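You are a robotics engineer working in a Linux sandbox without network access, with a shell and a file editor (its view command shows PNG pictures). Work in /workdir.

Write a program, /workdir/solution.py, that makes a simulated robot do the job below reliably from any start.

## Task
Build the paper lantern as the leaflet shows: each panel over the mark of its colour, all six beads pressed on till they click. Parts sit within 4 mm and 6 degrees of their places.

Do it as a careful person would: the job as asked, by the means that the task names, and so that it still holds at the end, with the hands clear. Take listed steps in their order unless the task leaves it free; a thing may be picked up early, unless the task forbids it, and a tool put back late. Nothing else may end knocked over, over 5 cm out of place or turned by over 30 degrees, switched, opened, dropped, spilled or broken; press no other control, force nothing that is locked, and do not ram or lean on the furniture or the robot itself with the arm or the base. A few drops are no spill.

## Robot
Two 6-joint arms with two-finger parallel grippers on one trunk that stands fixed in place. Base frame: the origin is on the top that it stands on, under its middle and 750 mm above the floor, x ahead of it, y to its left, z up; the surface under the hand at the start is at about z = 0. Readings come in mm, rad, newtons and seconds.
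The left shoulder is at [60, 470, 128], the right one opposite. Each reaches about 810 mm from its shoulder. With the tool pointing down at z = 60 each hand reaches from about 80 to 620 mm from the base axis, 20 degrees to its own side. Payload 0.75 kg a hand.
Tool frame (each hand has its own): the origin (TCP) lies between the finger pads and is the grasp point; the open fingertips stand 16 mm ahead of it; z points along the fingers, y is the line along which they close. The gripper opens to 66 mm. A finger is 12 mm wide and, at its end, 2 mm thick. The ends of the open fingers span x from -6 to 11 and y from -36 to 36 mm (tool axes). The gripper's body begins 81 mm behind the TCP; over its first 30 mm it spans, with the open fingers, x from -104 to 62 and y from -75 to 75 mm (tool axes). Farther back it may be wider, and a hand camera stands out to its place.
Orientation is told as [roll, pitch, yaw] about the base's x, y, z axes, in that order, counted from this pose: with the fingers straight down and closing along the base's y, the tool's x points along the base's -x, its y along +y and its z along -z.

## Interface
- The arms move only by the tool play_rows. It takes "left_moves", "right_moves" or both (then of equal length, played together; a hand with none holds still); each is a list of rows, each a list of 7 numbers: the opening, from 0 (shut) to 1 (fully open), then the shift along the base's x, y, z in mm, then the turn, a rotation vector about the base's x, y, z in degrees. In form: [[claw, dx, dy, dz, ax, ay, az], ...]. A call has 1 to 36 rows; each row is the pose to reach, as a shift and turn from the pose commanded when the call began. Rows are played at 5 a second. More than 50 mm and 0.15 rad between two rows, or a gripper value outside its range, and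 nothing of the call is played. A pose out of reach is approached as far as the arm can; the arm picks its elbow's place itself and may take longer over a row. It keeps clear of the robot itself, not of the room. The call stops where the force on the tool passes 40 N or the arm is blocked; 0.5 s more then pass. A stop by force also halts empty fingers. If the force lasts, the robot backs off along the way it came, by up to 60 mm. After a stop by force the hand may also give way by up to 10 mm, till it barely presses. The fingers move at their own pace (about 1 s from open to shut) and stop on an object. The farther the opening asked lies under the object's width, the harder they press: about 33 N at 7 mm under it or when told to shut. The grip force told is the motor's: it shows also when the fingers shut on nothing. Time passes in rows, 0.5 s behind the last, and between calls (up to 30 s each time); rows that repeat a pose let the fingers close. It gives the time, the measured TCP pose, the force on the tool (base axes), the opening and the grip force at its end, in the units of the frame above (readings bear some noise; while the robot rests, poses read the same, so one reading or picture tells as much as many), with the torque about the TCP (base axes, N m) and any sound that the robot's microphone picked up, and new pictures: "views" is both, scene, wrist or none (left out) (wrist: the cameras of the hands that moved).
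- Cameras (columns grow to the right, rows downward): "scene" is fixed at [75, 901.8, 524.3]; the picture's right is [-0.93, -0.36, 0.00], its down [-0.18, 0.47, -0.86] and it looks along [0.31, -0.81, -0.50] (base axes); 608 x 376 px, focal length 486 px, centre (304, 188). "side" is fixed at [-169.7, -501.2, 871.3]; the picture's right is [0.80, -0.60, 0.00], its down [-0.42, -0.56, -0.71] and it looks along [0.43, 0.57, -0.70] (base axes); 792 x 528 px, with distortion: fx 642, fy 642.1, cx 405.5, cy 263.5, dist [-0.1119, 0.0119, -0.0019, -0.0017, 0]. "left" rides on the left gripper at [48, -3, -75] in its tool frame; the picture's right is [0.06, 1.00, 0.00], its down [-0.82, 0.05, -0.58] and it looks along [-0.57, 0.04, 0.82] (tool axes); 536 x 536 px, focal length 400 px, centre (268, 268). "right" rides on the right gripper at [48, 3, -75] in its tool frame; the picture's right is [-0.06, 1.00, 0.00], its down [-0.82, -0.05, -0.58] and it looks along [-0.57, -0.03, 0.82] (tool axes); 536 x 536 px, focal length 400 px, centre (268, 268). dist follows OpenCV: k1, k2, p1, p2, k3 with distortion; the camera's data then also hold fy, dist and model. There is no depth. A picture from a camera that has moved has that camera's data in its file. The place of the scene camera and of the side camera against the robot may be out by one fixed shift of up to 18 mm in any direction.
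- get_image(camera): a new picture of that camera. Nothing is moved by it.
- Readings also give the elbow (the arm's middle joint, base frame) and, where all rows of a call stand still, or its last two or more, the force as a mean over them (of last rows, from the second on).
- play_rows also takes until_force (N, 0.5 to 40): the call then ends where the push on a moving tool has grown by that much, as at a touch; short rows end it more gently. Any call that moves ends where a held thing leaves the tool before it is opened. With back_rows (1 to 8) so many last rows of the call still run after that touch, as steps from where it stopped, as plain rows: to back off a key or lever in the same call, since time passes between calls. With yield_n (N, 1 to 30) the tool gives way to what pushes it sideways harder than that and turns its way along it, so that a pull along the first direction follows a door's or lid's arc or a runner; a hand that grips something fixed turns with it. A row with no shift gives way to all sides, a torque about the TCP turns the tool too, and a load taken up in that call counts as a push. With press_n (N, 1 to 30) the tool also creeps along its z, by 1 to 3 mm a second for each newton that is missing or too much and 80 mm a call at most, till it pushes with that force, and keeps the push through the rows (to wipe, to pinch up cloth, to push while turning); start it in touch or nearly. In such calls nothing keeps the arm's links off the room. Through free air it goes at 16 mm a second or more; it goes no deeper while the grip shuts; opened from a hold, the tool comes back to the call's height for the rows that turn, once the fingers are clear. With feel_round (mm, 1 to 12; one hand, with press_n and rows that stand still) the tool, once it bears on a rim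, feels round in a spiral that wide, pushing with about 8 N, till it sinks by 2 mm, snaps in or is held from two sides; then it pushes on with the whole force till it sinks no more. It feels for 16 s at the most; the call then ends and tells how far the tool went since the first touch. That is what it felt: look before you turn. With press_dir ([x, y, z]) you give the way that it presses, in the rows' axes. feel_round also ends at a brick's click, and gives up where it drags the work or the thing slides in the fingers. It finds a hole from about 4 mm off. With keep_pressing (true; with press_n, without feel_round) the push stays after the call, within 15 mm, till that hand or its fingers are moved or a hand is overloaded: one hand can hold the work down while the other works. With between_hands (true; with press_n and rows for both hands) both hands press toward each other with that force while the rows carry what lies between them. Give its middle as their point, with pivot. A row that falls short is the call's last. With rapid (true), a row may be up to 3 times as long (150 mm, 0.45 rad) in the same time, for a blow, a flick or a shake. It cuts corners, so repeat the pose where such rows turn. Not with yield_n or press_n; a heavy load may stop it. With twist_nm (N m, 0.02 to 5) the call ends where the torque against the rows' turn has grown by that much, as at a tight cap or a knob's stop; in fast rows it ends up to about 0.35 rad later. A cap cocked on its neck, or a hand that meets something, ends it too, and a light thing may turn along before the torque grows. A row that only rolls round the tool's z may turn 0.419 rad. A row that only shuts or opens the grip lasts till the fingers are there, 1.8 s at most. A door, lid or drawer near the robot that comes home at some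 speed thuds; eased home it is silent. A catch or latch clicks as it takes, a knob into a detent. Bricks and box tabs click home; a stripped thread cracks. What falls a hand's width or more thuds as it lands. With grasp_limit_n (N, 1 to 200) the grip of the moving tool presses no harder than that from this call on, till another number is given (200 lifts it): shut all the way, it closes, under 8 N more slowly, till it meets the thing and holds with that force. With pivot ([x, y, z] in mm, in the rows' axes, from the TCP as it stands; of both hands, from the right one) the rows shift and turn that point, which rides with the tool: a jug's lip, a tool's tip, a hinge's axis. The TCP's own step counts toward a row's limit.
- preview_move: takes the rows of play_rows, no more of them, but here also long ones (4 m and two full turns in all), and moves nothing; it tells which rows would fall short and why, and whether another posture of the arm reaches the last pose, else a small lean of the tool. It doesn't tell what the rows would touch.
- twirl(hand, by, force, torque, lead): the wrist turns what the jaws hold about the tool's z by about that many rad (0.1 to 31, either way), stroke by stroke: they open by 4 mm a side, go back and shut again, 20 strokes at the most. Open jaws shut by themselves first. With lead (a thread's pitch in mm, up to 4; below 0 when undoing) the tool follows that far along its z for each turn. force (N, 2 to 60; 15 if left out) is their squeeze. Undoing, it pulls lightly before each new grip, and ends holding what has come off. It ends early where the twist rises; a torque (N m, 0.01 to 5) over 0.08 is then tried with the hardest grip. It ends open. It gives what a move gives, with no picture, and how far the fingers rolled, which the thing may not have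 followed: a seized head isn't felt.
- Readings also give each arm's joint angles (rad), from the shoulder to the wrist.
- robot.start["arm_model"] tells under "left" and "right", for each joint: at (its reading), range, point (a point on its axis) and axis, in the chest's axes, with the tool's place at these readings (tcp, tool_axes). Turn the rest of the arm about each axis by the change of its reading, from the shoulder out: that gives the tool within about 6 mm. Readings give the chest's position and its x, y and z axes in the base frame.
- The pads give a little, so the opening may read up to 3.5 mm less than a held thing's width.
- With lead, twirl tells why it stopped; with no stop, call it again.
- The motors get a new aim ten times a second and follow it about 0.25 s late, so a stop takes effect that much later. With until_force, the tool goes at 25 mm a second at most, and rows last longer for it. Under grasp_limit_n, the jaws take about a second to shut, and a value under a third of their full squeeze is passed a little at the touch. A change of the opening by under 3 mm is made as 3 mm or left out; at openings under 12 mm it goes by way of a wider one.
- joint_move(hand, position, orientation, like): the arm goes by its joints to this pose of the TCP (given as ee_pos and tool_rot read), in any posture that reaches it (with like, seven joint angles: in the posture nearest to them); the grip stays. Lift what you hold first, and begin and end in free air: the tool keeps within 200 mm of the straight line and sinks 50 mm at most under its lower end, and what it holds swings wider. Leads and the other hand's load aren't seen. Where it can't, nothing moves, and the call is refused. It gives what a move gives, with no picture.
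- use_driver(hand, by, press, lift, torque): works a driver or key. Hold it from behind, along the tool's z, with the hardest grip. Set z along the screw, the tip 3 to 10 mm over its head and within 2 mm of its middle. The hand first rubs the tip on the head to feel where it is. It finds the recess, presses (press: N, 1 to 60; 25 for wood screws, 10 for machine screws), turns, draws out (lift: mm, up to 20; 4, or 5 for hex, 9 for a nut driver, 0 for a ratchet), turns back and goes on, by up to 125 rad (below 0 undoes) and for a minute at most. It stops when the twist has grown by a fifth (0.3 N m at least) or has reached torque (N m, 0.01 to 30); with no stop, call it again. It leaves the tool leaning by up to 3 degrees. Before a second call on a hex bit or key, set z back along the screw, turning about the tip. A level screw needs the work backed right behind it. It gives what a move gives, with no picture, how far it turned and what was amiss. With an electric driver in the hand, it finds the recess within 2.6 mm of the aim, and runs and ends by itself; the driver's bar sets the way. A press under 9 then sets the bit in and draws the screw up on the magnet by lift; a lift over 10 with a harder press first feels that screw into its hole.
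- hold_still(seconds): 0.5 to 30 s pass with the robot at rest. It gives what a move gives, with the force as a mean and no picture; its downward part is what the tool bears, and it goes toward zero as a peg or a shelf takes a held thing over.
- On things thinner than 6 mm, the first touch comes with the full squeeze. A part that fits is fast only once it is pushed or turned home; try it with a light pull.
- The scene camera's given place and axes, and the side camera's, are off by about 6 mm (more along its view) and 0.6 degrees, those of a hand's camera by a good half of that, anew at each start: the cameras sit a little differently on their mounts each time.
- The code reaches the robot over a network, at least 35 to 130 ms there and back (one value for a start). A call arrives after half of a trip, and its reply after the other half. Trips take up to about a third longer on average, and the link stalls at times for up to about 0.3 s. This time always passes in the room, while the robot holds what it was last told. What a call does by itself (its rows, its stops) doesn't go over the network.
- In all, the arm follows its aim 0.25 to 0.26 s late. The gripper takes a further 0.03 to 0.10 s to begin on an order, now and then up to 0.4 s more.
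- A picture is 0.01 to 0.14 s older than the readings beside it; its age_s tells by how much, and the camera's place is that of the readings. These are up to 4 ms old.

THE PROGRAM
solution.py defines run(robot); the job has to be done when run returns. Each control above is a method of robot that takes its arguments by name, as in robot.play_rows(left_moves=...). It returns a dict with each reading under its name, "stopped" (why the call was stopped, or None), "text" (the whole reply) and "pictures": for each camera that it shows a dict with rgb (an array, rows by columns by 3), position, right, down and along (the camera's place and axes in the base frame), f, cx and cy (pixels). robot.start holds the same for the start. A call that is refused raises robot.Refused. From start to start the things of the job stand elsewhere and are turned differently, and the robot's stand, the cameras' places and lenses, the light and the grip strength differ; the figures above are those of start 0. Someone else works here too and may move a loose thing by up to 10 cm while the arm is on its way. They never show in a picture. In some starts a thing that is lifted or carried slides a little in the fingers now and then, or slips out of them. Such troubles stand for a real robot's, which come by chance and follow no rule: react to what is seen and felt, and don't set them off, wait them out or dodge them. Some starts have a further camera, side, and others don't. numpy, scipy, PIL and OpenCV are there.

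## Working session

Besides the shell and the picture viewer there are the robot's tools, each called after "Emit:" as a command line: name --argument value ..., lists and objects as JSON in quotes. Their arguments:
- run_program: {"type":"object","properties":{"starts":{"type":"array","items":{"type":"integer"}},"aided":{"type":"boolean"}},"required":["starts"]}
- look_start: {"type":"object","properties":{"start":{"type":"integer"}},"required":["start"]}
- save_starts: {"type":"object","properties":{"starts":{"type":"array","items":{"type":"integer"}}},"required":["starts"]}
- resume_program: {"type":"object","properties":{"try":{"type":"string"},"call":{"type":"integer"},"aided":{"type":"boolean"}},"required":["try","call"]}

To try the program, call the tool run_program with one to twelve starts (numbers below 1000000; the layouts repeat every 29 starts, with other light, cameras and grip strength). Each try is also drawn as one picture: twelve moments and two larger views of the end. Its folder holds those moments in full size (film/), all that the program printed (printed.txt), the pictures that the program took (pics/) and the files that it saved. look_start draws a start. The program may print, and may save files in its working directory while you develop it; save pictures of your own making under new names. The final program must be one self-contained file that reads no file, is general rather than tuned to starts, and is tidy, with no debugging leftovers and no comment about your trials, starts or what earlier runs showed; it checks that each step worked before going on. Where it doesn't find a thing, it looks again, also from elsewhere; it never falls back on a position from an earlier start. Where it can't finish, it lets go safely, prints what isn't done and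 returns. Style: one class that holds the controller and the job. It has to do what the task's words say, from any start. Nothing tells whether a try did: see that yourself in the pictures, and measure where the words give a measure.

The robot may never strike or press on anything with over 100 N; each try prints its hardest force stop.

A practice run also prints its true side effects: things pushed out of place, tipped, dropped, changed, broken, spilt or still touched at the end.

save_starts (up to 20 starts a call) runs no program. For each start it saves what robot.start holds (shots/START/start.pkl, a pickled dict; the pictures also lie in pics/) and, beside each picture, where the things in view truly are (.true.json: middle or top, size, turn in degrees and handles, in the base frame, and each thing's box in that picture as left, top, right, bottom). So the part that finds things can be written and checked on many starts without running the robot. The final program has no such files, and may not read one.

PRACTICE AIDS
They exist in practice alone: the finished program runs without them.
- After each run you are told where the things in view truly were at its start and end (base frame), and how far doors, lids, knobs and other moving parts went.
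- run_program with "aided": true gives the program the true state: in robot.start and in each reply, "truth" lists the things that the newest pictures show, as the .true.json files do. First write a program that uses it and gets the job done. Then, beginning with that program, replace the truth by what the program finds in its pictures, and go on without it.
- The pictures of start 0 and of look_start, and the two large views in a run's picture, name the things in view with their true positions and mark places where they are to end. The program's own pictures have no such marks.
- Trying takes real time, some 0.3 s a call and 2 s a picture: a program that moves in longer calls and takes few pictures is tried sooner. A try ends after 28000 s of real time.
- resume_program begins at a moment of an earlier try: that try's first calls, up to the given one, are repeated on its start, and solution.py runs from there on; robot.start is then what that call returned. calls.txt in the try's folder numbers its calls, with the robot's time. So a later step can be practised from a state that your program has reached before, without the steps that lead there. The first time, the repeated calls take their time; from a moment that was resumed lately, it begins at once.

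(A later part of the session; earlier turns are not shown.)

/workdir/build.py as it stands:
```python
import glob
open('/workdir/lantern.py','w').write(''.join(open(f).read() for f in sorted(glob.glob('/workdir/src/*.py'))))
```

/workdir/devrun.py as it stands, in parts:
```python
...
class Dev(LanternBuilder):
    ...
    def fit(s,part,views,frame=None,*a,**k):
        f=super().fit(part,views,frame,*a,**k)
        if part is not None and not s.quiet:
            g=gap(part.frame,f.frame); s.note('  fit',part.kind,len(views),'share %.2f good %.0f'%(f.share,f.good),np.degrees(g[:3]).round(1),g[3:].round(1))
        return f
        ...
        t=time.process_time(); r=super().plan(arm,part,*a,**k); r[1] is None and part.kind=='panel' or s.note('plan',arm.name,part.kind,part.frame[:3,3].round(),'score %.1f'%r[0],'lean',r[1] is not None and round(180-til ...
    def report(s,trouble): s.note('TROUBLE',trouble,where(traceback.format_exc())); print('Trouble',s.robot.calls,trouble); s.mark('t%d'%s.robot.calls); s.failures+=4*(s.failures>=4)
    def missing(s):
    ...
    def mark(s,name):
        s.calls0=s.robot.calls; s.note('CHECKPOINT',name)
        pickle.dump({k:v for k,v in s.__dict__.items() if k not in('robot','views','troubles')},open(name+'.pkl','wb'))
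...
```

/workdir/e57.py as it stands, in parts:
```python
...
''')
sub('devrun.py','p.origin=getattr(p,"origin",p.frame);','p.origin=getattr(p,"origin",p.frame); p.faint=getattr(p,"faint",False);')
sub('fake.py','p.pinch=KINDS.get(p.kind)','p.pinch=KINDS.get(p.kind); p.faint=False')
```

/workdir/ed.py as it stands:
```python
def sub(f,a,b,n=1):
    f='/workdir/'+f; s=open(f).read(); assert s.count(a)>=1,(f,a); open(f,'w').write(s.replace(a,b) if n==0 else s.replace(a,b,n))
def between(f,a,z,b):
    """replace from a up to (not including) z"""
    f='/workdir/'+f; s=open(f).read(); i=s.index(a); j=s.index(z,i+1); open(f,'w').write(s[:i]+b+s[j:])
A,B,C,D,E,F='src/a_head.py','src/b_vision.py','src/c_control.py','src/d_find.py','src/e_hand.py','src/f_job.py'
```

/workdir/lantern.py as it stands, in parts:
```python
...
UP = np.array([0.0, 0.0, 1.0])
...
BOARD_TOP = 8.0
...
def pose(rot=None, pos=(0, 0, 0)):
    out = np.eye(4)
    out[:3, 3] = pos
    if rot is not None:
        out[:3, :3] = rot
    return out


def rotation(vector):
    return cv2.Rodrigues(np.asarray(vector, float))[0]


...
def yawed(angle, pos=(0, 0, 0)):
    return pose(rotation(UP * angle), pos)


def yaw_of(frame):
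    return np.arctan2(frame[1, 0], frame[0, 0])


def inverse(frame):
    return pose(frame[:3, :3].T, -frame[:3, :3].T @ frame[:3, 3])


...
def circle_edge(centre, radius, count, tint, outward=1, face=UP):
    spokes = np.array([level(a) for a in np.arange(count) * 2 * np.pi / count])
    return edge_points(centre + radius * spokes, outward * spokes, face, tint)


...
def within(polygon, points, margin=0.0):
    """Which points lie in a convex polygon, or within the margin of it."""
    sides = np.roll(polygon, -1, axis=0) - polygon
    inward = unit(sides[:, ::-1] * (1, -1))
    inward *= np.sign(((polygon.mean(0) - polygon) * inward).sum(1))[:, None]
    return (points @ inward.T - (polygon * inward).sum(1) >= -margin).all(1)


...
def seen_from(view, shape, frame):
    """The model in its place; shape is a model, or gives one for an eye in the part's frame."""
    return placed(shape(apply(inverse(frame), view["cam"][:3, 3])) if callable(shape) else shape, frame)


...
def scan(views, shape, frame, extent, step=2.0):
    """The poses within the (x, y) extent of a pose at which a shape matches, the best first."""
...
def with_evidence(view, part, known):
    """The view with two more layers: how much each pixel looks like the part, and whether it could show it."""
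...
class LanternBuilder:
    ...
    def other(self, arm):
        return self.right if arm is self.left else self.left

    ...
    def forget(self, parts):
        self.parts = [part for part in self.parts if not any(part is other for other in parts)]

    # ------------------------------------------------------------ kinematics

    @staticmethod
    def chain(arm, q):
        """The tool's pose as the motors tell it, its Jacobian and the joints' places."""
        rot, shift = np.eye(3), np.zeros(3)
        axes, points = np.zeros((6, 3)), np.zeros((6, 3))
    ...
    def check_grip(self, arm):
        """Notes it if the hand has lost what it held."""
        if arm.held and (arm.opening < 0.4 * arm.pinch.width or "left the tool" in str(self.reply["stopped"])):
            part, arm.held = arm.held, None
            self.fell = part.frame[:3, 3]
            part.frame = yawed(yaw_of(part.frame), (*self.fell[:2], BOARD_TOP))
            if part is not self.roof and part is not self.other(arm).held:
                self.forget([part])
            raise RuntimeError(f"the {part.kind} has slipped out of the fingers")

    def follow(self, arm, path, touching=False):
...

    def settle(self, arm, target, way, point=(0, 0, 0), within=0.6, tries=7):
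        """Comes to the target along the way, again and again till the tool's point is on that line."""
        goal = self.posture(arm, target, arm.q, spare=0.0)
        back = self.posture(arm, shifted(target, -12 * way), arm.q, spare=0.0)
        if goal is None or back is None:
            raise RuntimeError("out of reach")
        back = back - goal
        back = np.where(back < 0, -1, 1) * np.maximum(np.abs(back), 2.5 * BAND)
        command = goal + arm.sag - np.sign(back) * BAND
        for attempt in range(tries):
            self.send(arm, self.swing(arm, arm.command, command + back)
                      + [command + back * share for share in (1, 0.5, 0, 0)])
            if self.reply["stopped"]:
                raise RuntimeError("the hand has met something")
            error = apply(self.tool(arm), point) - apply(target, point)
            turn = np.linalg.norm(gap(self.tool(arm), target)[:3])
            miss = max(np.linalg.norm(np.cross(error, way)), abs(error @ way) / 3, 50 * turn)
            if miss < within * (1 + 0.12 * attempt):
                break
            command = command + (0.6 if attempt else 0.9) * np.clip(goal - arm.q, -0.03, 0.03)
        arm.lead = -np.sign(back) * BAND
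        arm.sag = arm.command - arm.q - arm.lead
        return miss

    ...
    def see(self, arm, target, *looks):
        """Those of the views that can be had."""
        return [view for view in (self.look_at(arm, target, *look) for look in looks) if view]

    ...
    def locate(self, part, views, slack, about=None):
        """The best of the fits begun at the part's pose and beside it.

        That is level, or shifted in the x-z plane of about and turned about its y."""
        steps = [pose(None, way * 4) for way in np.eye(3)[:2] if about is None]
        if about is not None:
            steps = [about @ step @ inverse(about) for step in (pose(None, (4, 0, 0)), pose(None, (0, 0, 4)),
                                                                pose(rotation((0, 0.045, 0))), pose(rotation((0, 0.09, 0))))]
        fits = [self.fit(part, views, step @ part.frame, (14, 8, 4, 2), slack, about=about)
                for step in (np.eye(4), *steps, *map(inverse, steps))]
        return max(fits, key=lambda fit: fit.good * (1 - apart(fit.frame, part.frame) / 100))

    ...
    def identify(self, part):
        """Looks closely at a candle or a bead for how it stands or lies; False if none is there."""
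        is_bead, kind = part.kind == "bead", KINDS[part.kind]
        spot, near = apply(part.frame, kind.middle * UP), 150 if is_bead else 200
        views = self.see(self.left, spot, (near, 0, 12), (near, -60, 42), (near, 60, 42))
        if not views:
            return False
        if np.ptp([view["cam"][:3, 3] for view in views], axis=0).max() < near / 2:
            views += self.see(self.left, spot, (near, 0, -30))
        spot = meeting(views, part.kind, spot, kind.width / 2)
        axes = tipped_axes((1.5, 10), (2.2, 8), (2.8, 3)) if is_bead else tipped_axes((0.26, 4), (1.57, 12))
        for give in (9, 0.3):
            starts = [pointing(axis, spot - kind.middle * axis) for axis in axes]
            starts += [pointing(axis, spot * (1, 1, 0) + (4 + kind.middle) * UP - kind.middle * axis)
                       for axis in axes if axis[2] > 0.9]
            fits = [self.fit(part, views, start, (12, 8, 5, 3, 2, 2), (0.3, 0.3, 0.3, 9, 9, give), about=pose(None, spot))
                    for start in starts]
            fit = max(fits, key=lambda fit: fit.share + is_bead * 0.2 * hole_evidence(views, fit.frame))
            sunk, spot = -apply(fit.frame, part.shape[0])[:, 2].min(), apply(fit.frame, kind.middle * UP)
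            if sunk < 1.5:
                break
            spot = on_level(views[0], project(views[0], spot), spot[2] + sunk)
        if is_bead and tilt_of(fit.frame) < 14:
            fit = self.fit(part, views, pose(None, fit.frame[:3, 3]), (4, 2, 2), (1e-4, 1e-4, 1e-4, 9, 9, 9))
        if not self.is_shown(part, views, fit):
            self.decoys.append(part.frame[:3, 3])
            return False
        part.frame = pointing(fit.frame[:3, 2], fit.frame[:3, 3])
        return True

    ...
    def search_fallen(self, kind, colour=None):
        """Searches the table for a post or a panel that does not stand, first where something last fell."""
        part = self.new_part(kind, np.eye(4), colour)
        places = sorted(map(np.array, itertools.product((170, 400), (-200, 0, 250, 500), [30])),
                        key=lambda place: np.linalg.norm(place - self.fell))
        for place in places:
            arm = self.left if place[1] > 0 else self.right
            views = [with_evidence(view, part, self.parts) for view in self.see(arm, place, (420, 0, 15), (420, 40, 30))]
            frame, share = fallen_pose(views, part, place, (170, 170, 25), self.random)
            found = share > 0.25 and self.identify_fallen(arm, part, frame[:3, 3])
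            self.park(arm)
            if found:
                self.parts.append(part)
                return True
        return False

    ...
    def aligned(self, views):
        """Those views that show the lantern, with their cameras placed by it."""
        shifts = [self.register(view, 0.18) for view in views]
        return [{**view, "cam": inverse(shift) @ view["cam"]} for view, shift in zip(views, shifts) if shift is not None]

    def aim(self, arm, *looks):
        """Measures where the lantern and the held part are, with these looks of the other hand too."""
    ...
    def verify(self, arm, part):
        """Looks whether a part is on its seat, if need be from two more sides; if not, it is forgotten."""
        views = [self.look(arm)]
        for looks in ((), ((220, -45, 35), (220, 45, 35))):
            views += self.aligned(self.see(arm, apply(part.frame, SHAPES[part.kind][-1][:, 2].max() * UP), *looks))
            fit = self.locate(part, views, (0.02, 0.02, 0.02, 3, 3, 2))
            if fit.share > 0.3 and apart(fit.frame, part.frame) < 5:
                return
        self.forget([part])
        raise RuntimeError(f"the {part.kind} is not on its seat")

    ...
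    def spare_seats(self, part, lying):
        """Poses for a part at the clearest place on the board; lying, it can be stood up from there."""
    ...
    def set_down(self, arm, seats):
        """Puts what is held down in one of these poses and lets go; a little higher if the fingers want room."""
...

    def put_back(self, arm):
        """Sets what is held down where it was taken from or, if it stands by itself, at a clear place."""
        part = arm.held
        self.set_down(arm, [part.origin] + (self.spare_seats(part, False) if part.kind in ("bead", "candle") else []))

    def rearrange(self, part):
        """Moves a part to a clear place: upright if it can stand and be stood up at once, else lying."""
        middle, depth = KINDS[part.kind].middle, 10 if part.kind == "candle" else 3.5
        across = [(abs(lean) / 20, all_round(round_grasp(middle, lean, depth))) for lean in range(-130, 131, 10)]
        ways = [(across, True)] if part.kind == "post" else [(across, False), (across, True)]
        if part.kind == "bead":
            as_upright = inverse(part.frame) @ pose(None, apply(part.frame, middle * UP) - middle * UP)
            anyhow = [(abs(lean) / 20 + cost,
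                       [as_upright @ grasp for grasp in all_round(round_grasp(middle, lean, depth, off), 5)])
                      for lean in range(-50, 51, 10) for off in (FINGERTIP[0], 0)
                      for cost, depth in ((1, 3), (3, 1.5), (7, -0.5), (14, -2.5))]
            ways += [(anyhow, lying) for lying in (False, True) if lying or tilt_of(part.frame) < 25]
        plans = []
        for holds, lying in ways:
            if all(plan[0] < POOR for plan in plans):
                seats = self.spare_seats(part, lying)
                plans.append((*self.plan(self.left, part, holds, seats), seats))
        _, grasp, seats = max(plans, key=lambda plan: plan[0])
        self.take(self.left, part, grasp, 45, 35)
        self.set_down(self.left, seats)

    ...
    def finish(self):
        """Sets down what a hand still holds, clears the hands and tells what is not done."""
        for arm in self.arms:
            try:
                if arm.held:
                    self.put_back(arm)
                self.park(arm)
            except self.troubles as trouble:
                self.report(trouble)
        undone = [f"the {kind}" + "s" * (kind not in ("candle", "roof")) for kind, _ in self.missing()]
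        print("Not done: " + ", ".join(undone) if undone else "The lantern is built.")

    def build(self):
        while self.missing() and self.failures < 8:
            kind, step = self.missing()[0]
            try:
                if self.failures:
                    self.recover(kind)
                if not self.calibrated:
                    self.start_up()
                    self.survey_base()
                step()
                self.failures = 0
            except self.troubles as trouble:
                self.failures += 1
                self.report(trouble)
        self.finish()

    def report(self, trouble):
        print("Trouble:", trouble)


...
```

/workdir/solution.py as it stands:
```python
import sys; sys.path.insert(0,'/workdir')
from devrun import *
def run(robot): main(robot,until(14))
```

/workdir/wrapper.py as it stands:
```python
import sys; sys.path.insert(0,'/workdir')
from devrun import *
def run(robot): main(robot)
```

```bash
cd /workdir && cat src/b_vision.py
```

```text
# ---------------------------------------------------------------- edge models
# A model is an array with one row a point: place, outward normal, normal of its face, tint.

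def edge_points(places, outward, face, tint):
    places = np.asarray(places, float)
    return np.hstack([places] + [np.broadcast_to(part, places.shape)
                                 for part in (outward, face, TINT[tint])])


def placed(model, frame):
    rot = frame[:3, :3].T
    return np.hstack([apply(frame, model[:, :3]), model[:, 3:6] @ rot, model[:, 6:9] @ rot,
                      model[:, 9:]])


def circle_edge(centre, radius, count, tint, outward=1, face=UP):
    spokes = np.array([level(a) for a in np.arange(count) * 2 * np.pi / count])
    return edge_points(centre + radius * spokes, outward * spokes, face, tint)


def box_edge(centre, along, across, corner, tint, spacing=5.0):
    """The outline of a rectangle with the two half sides given, leaving out its corners."""
    face = unit(np.cross(along, across))
    sides = []
    for side, other in ((along, across), (across, along)):
        half = max(np.linalg.norm(side) - corner, 0.0)
        steps = np.linspace(-half, half, int(2 * half / spacing) + 2)[:, None] * unit(np.array(side))
        for sign in (1, -1):
            out = sign * np.array(other, float)
            sides.append(edge_points(centre + steps + out, unit(out), face, tint))
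    return np.vstack(sides)


def hexagon_edge(height):
    rim = [(84.9, y, height) for y in np.linspace(-42, 42, 12)]
    return edge_points(rim, (1, 0, 0), UP, "any")


def outline(shape, eye, spacing=3.0, tint="any"):
    """The model of the outline that a shape shows to an eye."""
    ahead = unit(shape[0].mean(0) - eye)
    across = np.linalg.svd(ahead[None])[2][1:]

    def flat(points):
        return (1000 * (points - eye) @ across.T / ((points - eye) @ ahead)[:, None]).astype(np.float32)

    rims = [piece[cv2.convexHull(flat(piece), returnPoints=False)[:, 0]] for piece in shape]
    parts = []
    for k, rim in enumerate(rims):
        sides = np.roll(rim, -1, axis=0) - rim
        ends = np.cumsum(np.linalg.norm(np.cross(sides, unit(rim - eye)), axis=1) + 1e-9)
        steps = np.arange(spacing / 2, ends[-1], spacing)
        side = np.searchsorted(ends, steps)
        share = 1 - (ends[side] - steps) / np.diff(np.r_[0, ends])[side]
        places = rim[side] + sides[side] * share[:, None]
        face = unit(eye - places)
        outward = unit(np.cross(sides[side], face))
        outward *= np.sign(((places - rim.mean(0)) * outward).sum(1))[:, None]
        shown = np.ones(len(places), bool)
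        for other in rims[:k] + rims[k + 1:]:
            shown &= ~within(flat(other), flat(places + 0.5 * outward))
        parts.append(edge_points(places, outward, face, tint)[shown])
    return np.vstack(parts)


def within(polygon, points, margin=0.0):
    """Which points lie in a convex polygon, or within the margin of it."""
    sides = np.roll(polygon, -1, axis=0) - polygon
    inward = unit(sides[:, ::-1] * (1, -1))
    inward *= np.sign(((polygon.mean(0) - polygon) * inward).sum(1))[:, None]
    return (points @ inward.T - (polygon * inward).sum(1) >= -margin).all(1)


def post_model(eye):
    """The outlines of the post and its pin, densest at their ends."""
    body, pin = outline(SHAPES["post"], eye, 0.7), outline(SHAPES["post"][1:], eye, 0.7)
    model = np.vstack([body[body[:, 2] < 143.6], pin[(pin[:, 2] > 144) | (eye[2] > 150)]])
    at_end = np.abs(model[:, 2:3] - (0, POST_SHOULDER, 162)).min(1) < 2.5
    return np.vstack([model[at_end | (np.arange(len(model)) % 5 == 0)], circle_edge(164 * UP, 1.3, 10, "any")])


def bead_model(eye):
    return outline(SHAPES["bead"], eye, 1.0, "gold")


def candle_model(eye):
    flame = outline(SHAPES["candle"][1:], eye, 1.5, "gold")
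    return np.vstack([outline(SHAPES["candle"][:1], eye, 2.5), flame[(flame[:, 2] > 50) | (eye[2] > 90)],
                      circle_edge(49.6 * UP, 15.8, 30, "dark")])


def panel_model(colour, eye):
    """The outline, the top of the tab and the frame that is printed on the faces."""
    ink = "green" if colour == "red" else "red"
    face = (np.sign(eye[0]) * 2.5, 0, 69.5)
    frame = [box_edge(face, (0, np.sign(eye[0]) * (26 + side), 0), (0, 0, 55 + side), 3, ink, 6) for side in (1, -1)]
    frame[1][:, 3:6] *= -1
    return np.vstack([outline(SHAPES["panel"], eye, 4), box_edge(151.8 * UP, (5.8, 0, 0), (0, 27.8, 0), 2, "any", 3),
                      *frame])


def side_angle(side):
    return np.pi / 6 + side * np.pi / 3


def base_marks(colours):
    return np.vstack([placed(box_edge((53, 0, BASE_TOP), (8.15, 0, 0), (0, 22.2, 0), 5, colour),
                             yawed(side_angle(side))) for side, colour in enumerate(colours)])


@functools.lru_cache
def base_model(colours):
    parts = [base_marks(colours), circle_edge((0, 0, 39.6), 24.2, 36, "yellow")]
    for side, colour in enumerate(colours):
        wall = [box_edge((85.2, 0, 19.8), (0, 25.3, 0), (0, 0, 7.45), 3, colour),
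                box_edge((72.3, 0, BASE_TOP), (5.55, 0, 0), (0, 31.25, 0), 4, "dark", 7),
                hexagon_edge(BASE_TOP)]
        parts.append(placed(np.vstack(wall), yawed(side_angle(side))))
        parts.append(circle_edge(POST_CIRCLE * level(side * np.pi / 3) + BASE_TOP * UP, 7.9, 16, "dark"))
    return np.vstack(parts)


def frame_model(colours, posts, eye):
    """The base with the posts that stand in it at these poses."""
    shown = [placed(outline(SHAPES["post"], apply(inverse(post), eye), 5), post) for post in posts]
    return np.vstack([base_model(tuple(colours))] + [model[model[:, 2] > BASE_TOP + 2] for model in shown])


def roof_circles():
    return np.vstack([circle_edge(ROOF_THICK * UP, 53.7, 48, "yellow"),
                      circle_edge(ROOF_THICK * UP, 45.7, 48, "yellow", -1)])


def roof_model():
    parts = [roof_circles()]
    for side in range(6):
        wall = [box_edge((SLOT_APOTHEM, 0, ROOF_THICK), (4.35, 0, 0), (0, 31.3, 0), 3, "dark", 5),
                hexagon_edge(ROOF_THICK)]
        parts.append(placed(np.vstack(wall), yawed(side_angle(side))))
        parts.append(circle_edge(POST_CIRCLE * level(side * np.pi / 3) + ROOF_THICK * UP, 3.5, 8, "dark"))
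    return np.vstack(parts)


MODELS = {"post": post_model, "candle": candle_model, "bead": bead_model, "roof": roof_model(),
          "board": box_edge(BOARD_TOP * UP, (155, 0, 0), (0, 110, 0), 14, "any", 8)}


# ---------------------------------------------------------------- pictures
# A view is a dict: rgb, soft (smoothed), cam (the camera's pose), f, middle (pixel), hand, q.

def project(view, points):
    local = apply(inverse(view["cam"]), points)
    return local[..., :2] / np.maximum(local[..., 2:], 1e-3) * view["f"] + view["middle"]


def sight(view, pixels):
    """Unit lines of sight through these pixels."""
    flat = (np.asarray(pixels, float) - view["middle"]) / view["f"]
    return unit(np.concatenate([flat, np.ones_like(flat[..., :1])], -1) @ view["cam"][:3, :3].T)


def on_level(view, pixels, height):
    rays, eye = sight(view, pixels), view["cam"][:3, 3]
    return eye + rays * (height - eye[2]) / np.minimum(rays[..., 2:], -1e-3)


def sample(image, pixels):
    pixels = pixels.astype(np.float32)
    return cv2.remap(image, pixels[..., 0], pixels[..., 1], cv2.INTER_LINEAR,
                     borderMode=cv2.BORDER_REPLICATE)


def in_sight(view, pixels):
    """Which pixels lie in the picture and clear of the fingers."""
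    columns, rows = np.moveaxis(np.clip(pixels + 0.5, 0, np.array(view["free"].shape[::-1]) - 1).astype(int), -1, 0)
    return view["free"][rows, columns] > 0


def find_edges(view, model, reach):
    """Looks across each visible model point for its edge, up to reach pixels away.

    Gives the points that were looked for, the edges' normals in the picture, how far along these
    the edges lie, and which were found."""
    facing = (unit(view["cam"][:3, 3] - model[:, :3]) * model[:, 6:9]).sum(1) > 0.22
    model = model[facing & in_sight(view, project(view, model[:, :3]))]
    if not len(model):
        return np.zeros((0, 3)), np.zeros((0, 2)), np.zeros(0), np.zeros(0, bool)
    points, tint = model[:, :3], model[:, 9:]
    pixels = project(view, points)
    along = unit(project(view, points + 0.1 * np.cross(model[:, 6:9], model[:, 3:6])) - pixels)
    normal = along[:, ::-1] * (1, -1)
    normal *= np.sign(((project(view, points + 0.1 * model[:, 3:6]) - pixels) * normal).sum(1))[:, None]
    steps = np.arange(-reach - 1.5, reach + 1.6, 0.5)
    across = pixels[:, None] + steps[:, None] * normal[:, None]
    profile = sum(sample(view["soft"], across + k * along[:, None]) for k in (-1, 0, 1)) / 3
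    change = profile[:, :-2] - profile[:, 2:]
    slope = np.where(tint.any(1)[:, None], (change * tint[:, None]).sum(2),
                     0.6 * np.linalg.norm(change, axis=2))
    steps = steps[1:-1]
    best = (slope * np.exp(-0.5 * (steps / reach) ** 2))[:, 1:-1].argmax(1) + 1
    before, peak, after = (slope[np.arange(len(best)), best + k] for k in (-1, 0, 1))
    offset = steps[best] + 0.5 * np.clip(0.5 * (before - after)
                                         / np.minimum(before - 2 * peak + after, -1e-6), -1, 1)
    return points, normal, offset, (peak > 4) & (peak >= before) & (peak >= after)


def fit_pose(views, shape, frame, reaches, slack, hidden=None, about=None):
    """Fits a part's pose to the edges in the views, each of which may be a little off the others.

    slack says how far each of turn and shift may be from the pose given (about another frame, if given);
    hidden(view, points) marks covered points. Gives the pose, how many points were looked for, how many
    and what share of them fit, and the information."""
    first, drifts = frame, np.zeros((len(views), 2))
    play = [0.5 * view["f"] / np.linalg.norm(view["cam"][:3, 3] - frame[:3, 3]) for view in views]
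    prior = np.diag(1 / np.square(np.r_[slack, np.repeat(play, 2) * (1 if len(views) > 1 else 1e-3)]))
    if about is not None:
        change = np.kron(np.eye(2), about[:3, :3].T) @ lever(about[:3, 3], frame[:3, 3])
        prior[:6, :6] = change.T @ prior[:6, :6] @ change
    for reach in reaches:
        rows, offsets, looked = [], [], 0
        for k, view in enumerate(views):
            model = seen_from(view, shape, frame)
            if hidden:
                model = model[~hidden(view, model[:, :3])]
            points, normal, offset, found = find_edges({**view, "middle": view["middle"] + drifts[k]},
                                                       model, reach)
            looked += len(points)
            points, normal = points[found], normal[found]
            local = apply(inverse(view["cam"]), points)
            pull = np.c_[normal, -(normal * local[:, :2]).sum(1) / local[:, 2]] * view["f"] / local[:, 2:]
            pull = pull @ view["cam"][:3, :3].T
            rows.append(np.c_[np.cross(points - frame[:3, 3], pull), pull,
                              np.kron(np.eye(len(views))[k], normal)])
            offsets.append(offset[found])
        rows, offsets, step = np.vstack(rows), np.concatenate(offsets), np.zeros(len(prior))
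        for scale in (reach, reach / 2, reach / 4, reach / 5, reach / 5):
            weight = 1 / (1 + ((offsets - rows @ step) / scale) ** 2) / max(1.0, reach / 2) ** 2
            information = rows.T @ (rows * weight[:, None])
            step = np.linalg.solve(information + prior, rows.T @ (weight * offsets)
                                   - prior @ np.r_[gap(first, frame), drifts.ravel()])
        frame, drifts = nudged(frame, step[:6]), drifts + step[6:].reshape(-1, 2)
    good = np.exp(-np.square((offsets - rows @ step) / max(0.9, 0.7 * np.mean(play)))).sum()
    return Record(frame=frame, looked=looked, good=good, share=good / max(looked, 1), information=information[:6, :6])


def edge_maps(view):
    """For eight directions, how surely an edge runs across that direction near each pixel."""
    if "edges" not in view:
        dx, dy = (cv2.Sobel(view["soft"], -1, *order, scale=1 / 8) for order in ((1, 0), (0, 1)))
        maps = []
        for x, y, _ in map(level, np.arange(8) * np.pi / 8):
            rise = np.linalg.norm(x * dx + y * dy, axis=2) - 2 * np.linalg.norm(y * dx - x * dy, axis=2)
            maps.append(cv2.dilate(np.clip(rise / 10, 0, 1).astype(np.float32), np.ones((3, 3))))
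        view["edges"] = np.where(view["free"] > 0, np.array(maps), np.nan)
    return view["edges"]


def seen_from(view, shape, frame):
    """The model in its place; shape is a model, or gives one for an eye in the part's frame."""
    return placed(shape(apply(inverse(frame), view["cam"][:3, 3])) if callable(shape) else shape, frame)


def match(views, shape, frame, shifts):
    """How well the views show a model's edges at each of these small shifts from a pose."""
    scores = []
    for view in views:
        model = seen_from(view, shape, frame)
        points = model[:, :3]
        along = project(view, points + 0.1 * np.cross(model[:, 6:9], model[:, 3:6])) - project(view, points)
        bins = np.round(np.arctan2(along[:, 0], -along[:, 1]) * 8 / np.pi).astype(int) % 8
        maps = edge_maps(view)
        pixels = np.clip(project(view, points + shifts[:, None]) + 0.5, 0, maps.shape[1] - 1).astype(int)
        found = maps[bins, pixels[..., 1], pixels[..., 0]]
        scores.append((np.nansum(found, 1), np.isfinite(found).sum(1), np.full(len(shifts), len(points))))
    total, seen, count = np.sum(scores, 0)
    return total / np.maximum(seen, 0.6 * count)


def scan(views, shape, frame, extent, step=2.0):
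    """The poses within the (x, y) extent of a pose at which a shape matches, the best first."""
    tile = np.arange(-20, 20, step)
    tile = np.array([(x, y, 0) for x in tile for y in tile])
    found = []
    for x, y in itertools.product(*(np.arange(-reach + 20, reach + 20, 40) for reach in extent)):
        middle = shifted(frame, (x, y, 0))
        scores = match(views, shape, middle, tile)
        for _ in range(2):
            best = scores.argmax()
            found.append((scores[best], shifted(middle, tile[best])))
            scores[np.linalg.norm(tile - tile[best], axis=1) < 14] = 0
    return sorted(found, key=lambda item: -item[0])


def colour_masks(view):
    hue, saturation, value = cv2.split(cv2.cvtColor(view["soft"] / 255, cv2.COLOR_RGB2HSV))
    return {"yellow": (hue > 42) & (hue < 75) & (saturation > 0.3) & (value > 0.55),
            "green": (hue > 100) & (hue < 175) & (saturation > 0.22) & (value > 0.3),
            "red": (np.abs(wrap(hue, 360)) < 16) & (saturation > 0.45) & (value > 0.55)}


def find_base(view):
    """Guesses at the base's pose and its marks' colours from patches of the marks' size."""
    patches = []
    for colour, mask in colour_masks(view).items():
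        mask = cv2.morphologyEx(mask.astype(np.uint8), cv2.MORPH_OPEN, np.ones((3, 3)))
        for outline in cv2.findContours(mask, cv2.RETR_LIST, cv2.CHAIN_APPROX_NONE)[0]:
            flat = on_level(view, outline[:, 0], BASE_TOP)[:, :2].astype(np.float32)
            centre, size, turn = cv2.minAreaRect(flat)
            if 30 < max(size) < 56 and 10 < min(size) < 24:
                patches.append((colour, np.array(centre), np.radians(turn + 90 * (size[0] > size[1]))))
    guesses = []
    for (_, centre, across), flip in itertools.product(patches, (0, np.pi)):
        marks = np.array([53 * level(across + flip + k * np.pi / 3)[:2] for k in range(6)])
        pairs = [(k, patch) for k in range(6) for patch in patches
                 if np.linalg.norm(centre - marks[0] + marks[k] - patch[1]) < 14]
        colours = {k % 3: patch[0] for k, patch in pairs}
        if len(set(colours.values())) == 2 and len(colours) == 2:
            colours[3 - sum(colours)] = ({"red", "yellow", "green"} - set(colours.values())).pop()
        if len(pairs) >= 3 and len(set(colours.values())) == 3:
            middle = np.mean([patch[1] - marks[k] for k, patch in pairs], 0)
            guesses.append((len(pairs), yawed(across + flip - np.pi / 6, (*middle, 0)),
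                            tuple(colours[k % 3] for k in range(6))))
    return [guess[1:] for guess in sorted(guesses, key=lambda guess: -guess[0])[:3]]


def find_roof(view, middle, extent):
    """Guesses at the roof's pose: its circles give the place, its slots the turn."""
    guesses = []
    for _, frame in scan([view], roof_circles()[::2], pose(None, middle), extent, 2.5)[:3]:
        turns = [frame @ yawed(angle) for angle in np.radians(np.arange(0, 60, 2))]
        guesses.append(max(turns, key=lambda turn: match([view], roof_model(), turn, np.zeros((1, 3)))[0]))
    return guesses


def find_panels(views, middle, extent):
    """Guesses at the poses and colours of upright panels, from the tops of their tabs."""
    top = box_edge(152 * UP, (6, 0, 0), (0, 28, 0), 2, "any", 6)
    found = [item for turn in np.radians(np.arange(0, 180, 5)) for item in scan(views, top, yawed(turn, middle), extent)]
    masks, guesses = [colour_masks(view) for view in views], []
    for _, frame in sorted((item for item in found if item[0] > 0.76), key=lambda item: -item[0]):
        places = apply(frame, [(0, y, 152) for y in range(-24, 25, 6)])
        shares = {colour: np.mean([sample(mask[colour].astype(np.float32), project(view, places)[None])
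                                   for view, mask in zip(views, masks)]) for colour in masks[0]}
        colour = max(shares, key=shares.get)
        if shares[colour] > 0.3 and all(apart(frame, guess[0]) > 8 for guess in guesses):
            guesses.append((frame, colour))
    return guesses


def bars(view):
    """How surely each pixel lies in a pale bar of a lying post's width with two sharp flanks."""
    grey, grid, best = view["soft"].mean(2), np.mgrid[-20:21, -20:21].T, 0
    layers = np.dstack([grey / 2, grey - cv2.GaussianBlur(grey, (0, 0), 2.5)])
    for x, y, _ in map(level, np.arange(24) * np.pi / 24):
        across, along = grid @ (x, y), grid @ (-y, x)
        kernel = across * np.exp(-across ** 2 / 1.5 - along ** 2 / 200)
        rise = cv2.filter2D(layers, -1, kernel / np.abs(kernel).sum())
        flanks = [cv2.dilate((side * rise).min(2), np.uint8((abs(side * across + 5.5) < 2.2) & (abs(along) < 0.8)))
                  for side in (1, -1)]
        best = np.maximum(best, np.minimum(*flanks))
    return np.clip((best - 1.8) / 2, 0, 1)


def likeness(view, kind):
    """How much each pixel has the white of the candle, a post's look, the gold of a bead or a panel's colour."""
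    hue, saturation, value = cv2.split(cv2.cvtColor(view["soft"] / 255, cv2.COLOR_RGB2HSV))
    if kind == "candle":
        return np.clip((0.3 - saturation) / 0.12, 0, 1) * np.clip((value - 0.55) / 0.3, 0, 1)
    if kind == "post":
        return cv2.dilate(bars(view) * ((abs(hue - 42) < 14) & (saturation > 0.15) & (value > 0.55)), np.ones((5, 5)))
    middle, off, least, sure = HUES[kind]
    hue = wrap(hue - middle, 360)
    if kind == "yellow":
        saturation += hue / 60    # wood is both paler and redder
    return (np.clip((saturation - least) / (sure - least), 0, 1) * np.clip((value - 0.2) / 0.2, 0, 1)
            * (np.abs(hue) < off)).astype(np.float32)


def spots(views, kind, middle, extent, radius, hidden):
    """Places level with middle that have the kind's colour over the radius and not around, the best first."""
    grid = np.stack(np.meshgrid(*(np.arange(-reach, reach, radius / 6) for reach in extent), [0]), -1)
    grid = grid[:, :, 0] + middle
    spread = np.hypot(*np.mgrid[-12:13, -12:13])
    scores = []
    for view in views:
        pixels = project(view, grid)
        shown = in_sight(view, pixels)
        shown[shown] = ~hidden(view, grid[shown])
        shown, means = shown.astype(np.float32), []
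        for ring in (spread < 5.5, (spread > 8.5) & (spread < 12)):
            total, weight = (cv2.filter2D(layer, -1, (ring / ring.sum()).astype(np.float32))
                             for layer in (sample(likeness(view, kind), pixels) * shown, shown))
            means.append(np.where(weight > 0.5, total / np.maximum(weight, 0.5), np.nan))
        scores.append(means[0] - means[1])
    score = np.nansum(scores, 0) / (np.isfinite(scores).sum(0) + 0.3)
    peaks = (score == cv2.dilate(score, np.ones((13, 13)))) & (score > 0.15)
    return sorted(zip(score[peaks], grid[peaks]), key=lambda spot: -spot[0])


def with_evidence(view, part, known):
    """The view with two more layers: how much each pixel looks like the part, and whether it could show it."""
    like = cv2.morphologyEx(likeness(view, part.colour or part.kind), cv2.MORPH_CLOSE, np.ones((5, 5)))
    telling = view["free"].copy()
    for other in (other for other in known if other.kind in (*KINDS, "base")):
        cover = np.zeros_like(telling)
        for piece in other.shape:
            pixels = project(view, apply(other.frame, piece)).clip(-5000, 5000)
            cv2.fillConvexPoly(cover, cv2.convexHull(pixels.astype(np.int32)), 1)
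        unlike = other.seat is None and other.colour not in (None, part.colour)
        telling[cv2.dilate(cover, np.ones((5, 5))) > unlike * 2 * like] = 0
    return {**view, "evidence": cv2.GaussianBlur(np.dstack([like * telling, telling]).astype(np.float32), (0, 0), 1.5)}


def ends_shown(views, part, frame):
    """From -1 to 1: how much more the views look like a post or a panel just within its ends than just beyond."""
    length, half = 2 * KINDS[part.kind].middle, part.shape[0][:, 1].max()
    places = apply(frame, [(0, y * half, z) for z in (6, length - 6, -7, length + 7) for y in (-0.6, 0, 0.6)])
    found = np.array([sample(view["evidence"], project(view, places)[None])[0, :, 0] for view in views])
    return found[:, :6].mean() - found[:, 6:].mean()


def fallen_pose(views, part, middle, extent, random):
    """The pose of its middle at which a post or a panel, turned anyhow, best covers its colour, and how well."""
    half = part.shape[0].max(0) * (1, 1, 0) + KINDS[part.kind].middle * UP
    lines = np.r_[half[1] * np.array([-0.9, 0, 0.9]), -half[1] - 8, half[1] + 8]
    probes = np.array(list(itertools.product([0], lines, np.linspace(-1, 1, 11) * half[2])))
    inside = np.abs(probes[:, 1]) < half[1]
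    middles = middle + random.uniform(-1, 1, (20000, 3)) * extent
    turns = Rotation.from_euler("ZYZ", random.normal(np.pi / 2, (9, 0.4, 9), (20000, 3)))
    for scale in np.geomspace(1, 0.04, 16):
        axes, scores, shares = turns.as_matrix(), 0, []
        for view in views:
            found = sample(view["evidence"], project(view, middles[:, None] + probes @ axes.transpose(0, 2, 1)))
            (colour, shown), beside = found[:, inside].mean(1).T, found[:, ~inside, 0].mean(1)
            away = view["cam"][:3, 3] - middles
            area = np.abs(away[:, None] @ axes)[:, 0] @ (1 / half) / np.linalg.norm(away, axis=1) ** 3
            scores += area * (colour - 0.7 * beside - 0.4 * (1 - scale) * shown)
            shares.append(colour - 0.7 * beside)
        best = np.argsort(-scores)[:60]
        result = pose(axes[best[0]], middles[best[0]]), np.mean(shares, 0)[best[0]]
        middles = np.repeat(middles[best], 40, 0) + scale * random.normal(0, 12, (2400, 3))
        middles = middles.clip((0, -400, 3), (570, 800, 110))
        turns = Rotation.from_rotvec(scale * random.normal(0, 0.2, (2400, 3))) * turns[np.repeat(best, 40)]
    return result


def hole_evidence(views, frame):
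    """From -1 to 1: whether a bead's hole is dark in the views that should show it."""
    votes = []
    for view in views:
        if unit(frame[:3, 3] - view["cam"][:3, 3]) @ frame[:3, 2] > 0.45:
            places = np.vstack([UP, circle_edge((0, 0, 0), 6, 12, "any")[:, :3]])
            red = sample(view["soft"], project(view, apply(frame, places))[None])[0, :, 0]
            votes.append(np.clip((0.55 - red[0] / np.median(red[1:])) / 0.15, -1, 1))
    return np.mean(votes) if votes else 0.0


def meeting(views, kind, spot, radius):
    """Where the lines of sight to a patch of the kind's colour near the spot meet."""
    normal = np.diag([1e-3, 1e-3, 0.03])
    pull = normal @ spot
    for view in views:
        found = spots([view], kind, spot, (4 * radius, 4 * radius), radius, lambda _, grid: grid[:, 2] < 0)
        for _, place in [item for item in found if np.linalg.norm(item[1] - spot) < 1.7 * radius][:1]:
            ray = unit(place - view["cam"][:3, 3])
            across = np.eye(3) - np.outer(ray, ray)
            normal, pull = normal + across, pull + across @ place
    return np.linalg.solve(normal, pull)


def tipped_axes(*tilts):
    """Up, and for each (tilt, count) so many directions all round at that tilt."""
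    return [UP] + [np.cos(tilt) * UP + np.sin(tilt) * level(k * 2 * np.pi / count)
                   for tilt, count in tilts for k in range(count)]
```

```bash
cd /workdir && cat > e1.py <<'EOF'
from ed import *
sub(C,'''            part, arm.held = arm.held, None
            self.fell = part.frame[:3, 3]
            part.frame = yawed(yaw_of(part.frame), (*self.fell[:2], BOARD_TOP))
            if part is not self.roof and part is not self.other(arm).held:
                self.forget([part])
            raise RuntimeError(f"the {part.kind} has slipped out of the fingers")
''','''            part, arm.held = arm.held, None
            if part is not self.other(arm).held:
                self.lose(part)
                part.frame = yawed(yaw_of(part.frame), (*self.fell[:2], BOARD_TOP))
            raise RuntimeError(f"the {part.kind} has slipped out of the fingers")
''')
sub(C,'''        self.parts = [part for part in self.parts if not any(part is other for other in parts)]
''','''        self.parts = [part for part in self.parts if not any(part is other for other in parts)]

    def lose(self, part):
        """Notes that a part has to be found again, beginning where it was last."""
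        self.fell, part.seat = part.frame[:3, 3], None
        if part is not self.roof:
            self.forget([part])
''')
sub(E,'''        self.forget([part])
        raise RuntimeError(f"the {part.kind} is not on its seat")''','''        self.lose(part)
        raise RuntimeError(f"the {part.kind} is not on its seat")''')
sub(E,'''if need be from two more sides; if not, it is forgotten."""''','''if need be from two more sides."""''')
between(E,'    def put_back(self, arm):','    def rearrange','''    def put_back(self, arm):
        """Sets what is held down where it was taken from or at a clear place on the board."""
        part, seats = arm.held, [arm.held.origin]
        if self.board and part is not self.roof:
            seats += self.spare_seats(part, lying=part.kind in ("post", "panel"))
        self.set_down(arm, seats)

''')
sub(B,'''    scores = []
    for view in views:
        model = seen_from(view, shape, frame)
        points = model[:, :3]
''','''    total, seen, count = np.zeros((3, len(shifts)))
    for view in views:
        model = seen_from(view, shape, frame)
        points = model[:, :3]
''')
sub(B,'''        scores.append((np.nansum(found, 1), np.isfinite(found).sum(1), np.full(len(shifts), len(points))))
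    total, seen, count = np.sum(scores, 0)
    return total / np.maximum(seen, 0.6 * count)
''','''        total, seen, count = total + np.nansum(found, 1), seen + np.isfinite(found).sum(1), count + len(points)
    return total / np.maximum(seen, 0.6 * count).clip(1)
''')
sub(B,'''        axes, scores, shares = turns.as_matrix(), 0, []
''','''        axes, (scores, shares) = turns.as_matrix(), np.zeros((2, len(middles)))
''')
sub(B,'''            shares.append(colour - 0.7 * beside)
''','''            shares += (colour - 0.7 * beside) / len(views)
''')
sub(B,'np.mean(shares, 0)[best[0]]','shares[best[0]]')
sub(B,'''def circle_edge(centre, radius, count, tint, outward=1, face=UP):''','''def circle_edge(centre, radius, count, tint, outward=1):''')
sub(B,'outward * spokes, face, tint)','outward * spokes, UP, tint)')
sub(B,'''def within(polygon, points, margin=0.0):
    """Which points lie in a convex polygon, or within the margin of it."""''','''def within(polygon, points):
    """Which points lie in a convex polygon."""''')
sub(B,'(points @ inward.T - (polygon * inward).sum(1) >= -margin).all(1)','(points @ inward.T >= (polygon * inward).sum(1)).all(1)')
sub(C,'within=0.6, tries=7):','within=0.6):')
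sub(C,'for attempt in range(tries):','for attempt in range(7):')
sub(B,"# A view is a dict: rgb, soft (smoothed), cam (the camera's pose), f, middle (pixel), hand, q.",
 "# A view is a dict: soft (the smoothed picture), free (its pixels that are clear of the fingers), cam (the camera's\n# pose), f and middle (in pixels), and the arm that took it with its joint angles q.")
sub(B,'''    found = [item for turn in np.radians(np.arange(0, 180, 5)) for item in scan(views, top, yawed(turn, middle), extent)]
''','''    found = [item for turn in np.radians(np.arange(0, 180, 5))
             for item in scan(views, top, yawed(turn, middle), extent)]
''')
between(C,'        steps = [pose(None, way * 4) for way','        fits = [self.fit(part, views, step','''        steps = [pose(None, (4, 0, 0)), pose(None, (0, 4, 0))]
        if about is not None:
            steps = [steps[0], pose(None, 4 * UP), pose(rotation((0, 0.045, 0))), pose(rotation((0, 0.09, 0)))]
            steps = [about @ step @ inverse(about) for step in steps]
''')
sub(D,'''            fits = [self.fit(part, views, start, (12, 8, 5, 3, 2, 2), (0.3, 0.3, 0.3, 9, 9, give), about=pose(None, spot))
                    for start in starts]
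''','''            fits = [self.fit(part, views, start, (12, 8, 5, 3, 2, 2), (0.3, 0.3, 0.3, 9, 9, give),
                             about=pose(None, spot)) for start in starts]
''')
sub(D,'''            views = [with_evidence(view, part, self.parts) for view in self.see(arm, place, (420, 0, 15), (420, 40, 30))]
''','''            views = [with_evidence(view, part, self.parts)
                     for view in self.see(arm, place, (420, 0, 15), (420, 40, 30))]
''')
sub(E,'''        return [{**view, "cam": inverse(shift) @ view["cam"]} for view, shift in zip(views, shifts) if shift is not None]
''','''        return [{**view, "cam": inverse(shift) @ view["cam"]}
                for view, shift in zip(views, shifts) if shift is not None]
''')
sub(F,'''    def report(self, trouble):
        print("Trouble:", trouble)''','''    def report(self, trouble):
        self.failures += 1
        print(f"At {self.reply['time']:.0f} s: {trouble}")''')
sub(F,'''                self.failures += 1
                self.report(trouble)
        self.finish()''','''                self.report(trouble)
        self.finish()''')
sub(F,'''    def report(self, trouble):
''','''    def report(self, trouble):
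        """Counts a failed step and tells of it."""
''')
sub('devrun.py',"s.mark('t%d'%s.robot.calls); s.failures+=4*(s.failures>=4)","s.failures+=1; s.mark('t%d'%s.robot.calls); s.failures+=4*(s.failures>=4)")
EOF
python3 e1.py && python3 build.py && python3 unused.py lantern.py; awk 'length>120' lantern.py; cat t51.py | head -40
```

```text
unused def run
unused def __init__
attrs never read []
record fields never read []
default never used pose rot
default never used outline spacing
default never used viewpoint roll
default never used viewpoint rise
default never used look_at roll
default never used look_at rise
default never overridden hidden but
default never used fit frame
default never used fit reaches
default never used fit slack
from fake import *
for run,name,xy in (('055_start134','t546',(182,343)),('055_start135','t319',(185,400))):
    b=fake(run,name); b.failures=0; part=min(b.loose('bead'),key=lambda p:np.linalg.norm(p.frame[:2,3]-xy)); b.forget([p for p in b.loose('bead') if p is not part]); b.set_bead(); print('ok',b.clicks)
```

```bash
cd /workdir && time python3 t51.py 2>&1 | tail -5; time python3 t8.py 3 2>&1 | tail -15
```

```text
rearranged bead 86 -> 90 cpu 6
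rearranged bead 90 -> 0 cpu 2
ok 1
ok 2
== layout 3 6 6
rearranged bead 125 -> 90 cpu 95
rearranged bead 90 -> 0 cpu 3
rearranged bead 125 -> 90 cpu 9
rearranged bead 90 -> 0 cpu 3
The lantern is built.
rows/5 1222 cpu 184
real	0m18.725s
user	0m18.807s
sys	0m0.072s

real	3m6.299s
user	3m4.419s
sys	0m0.067s
```

```bash
cd /workdir && cp -r src src_v12 && cp wrapper.py solution.py
```

```text
(no output)
```

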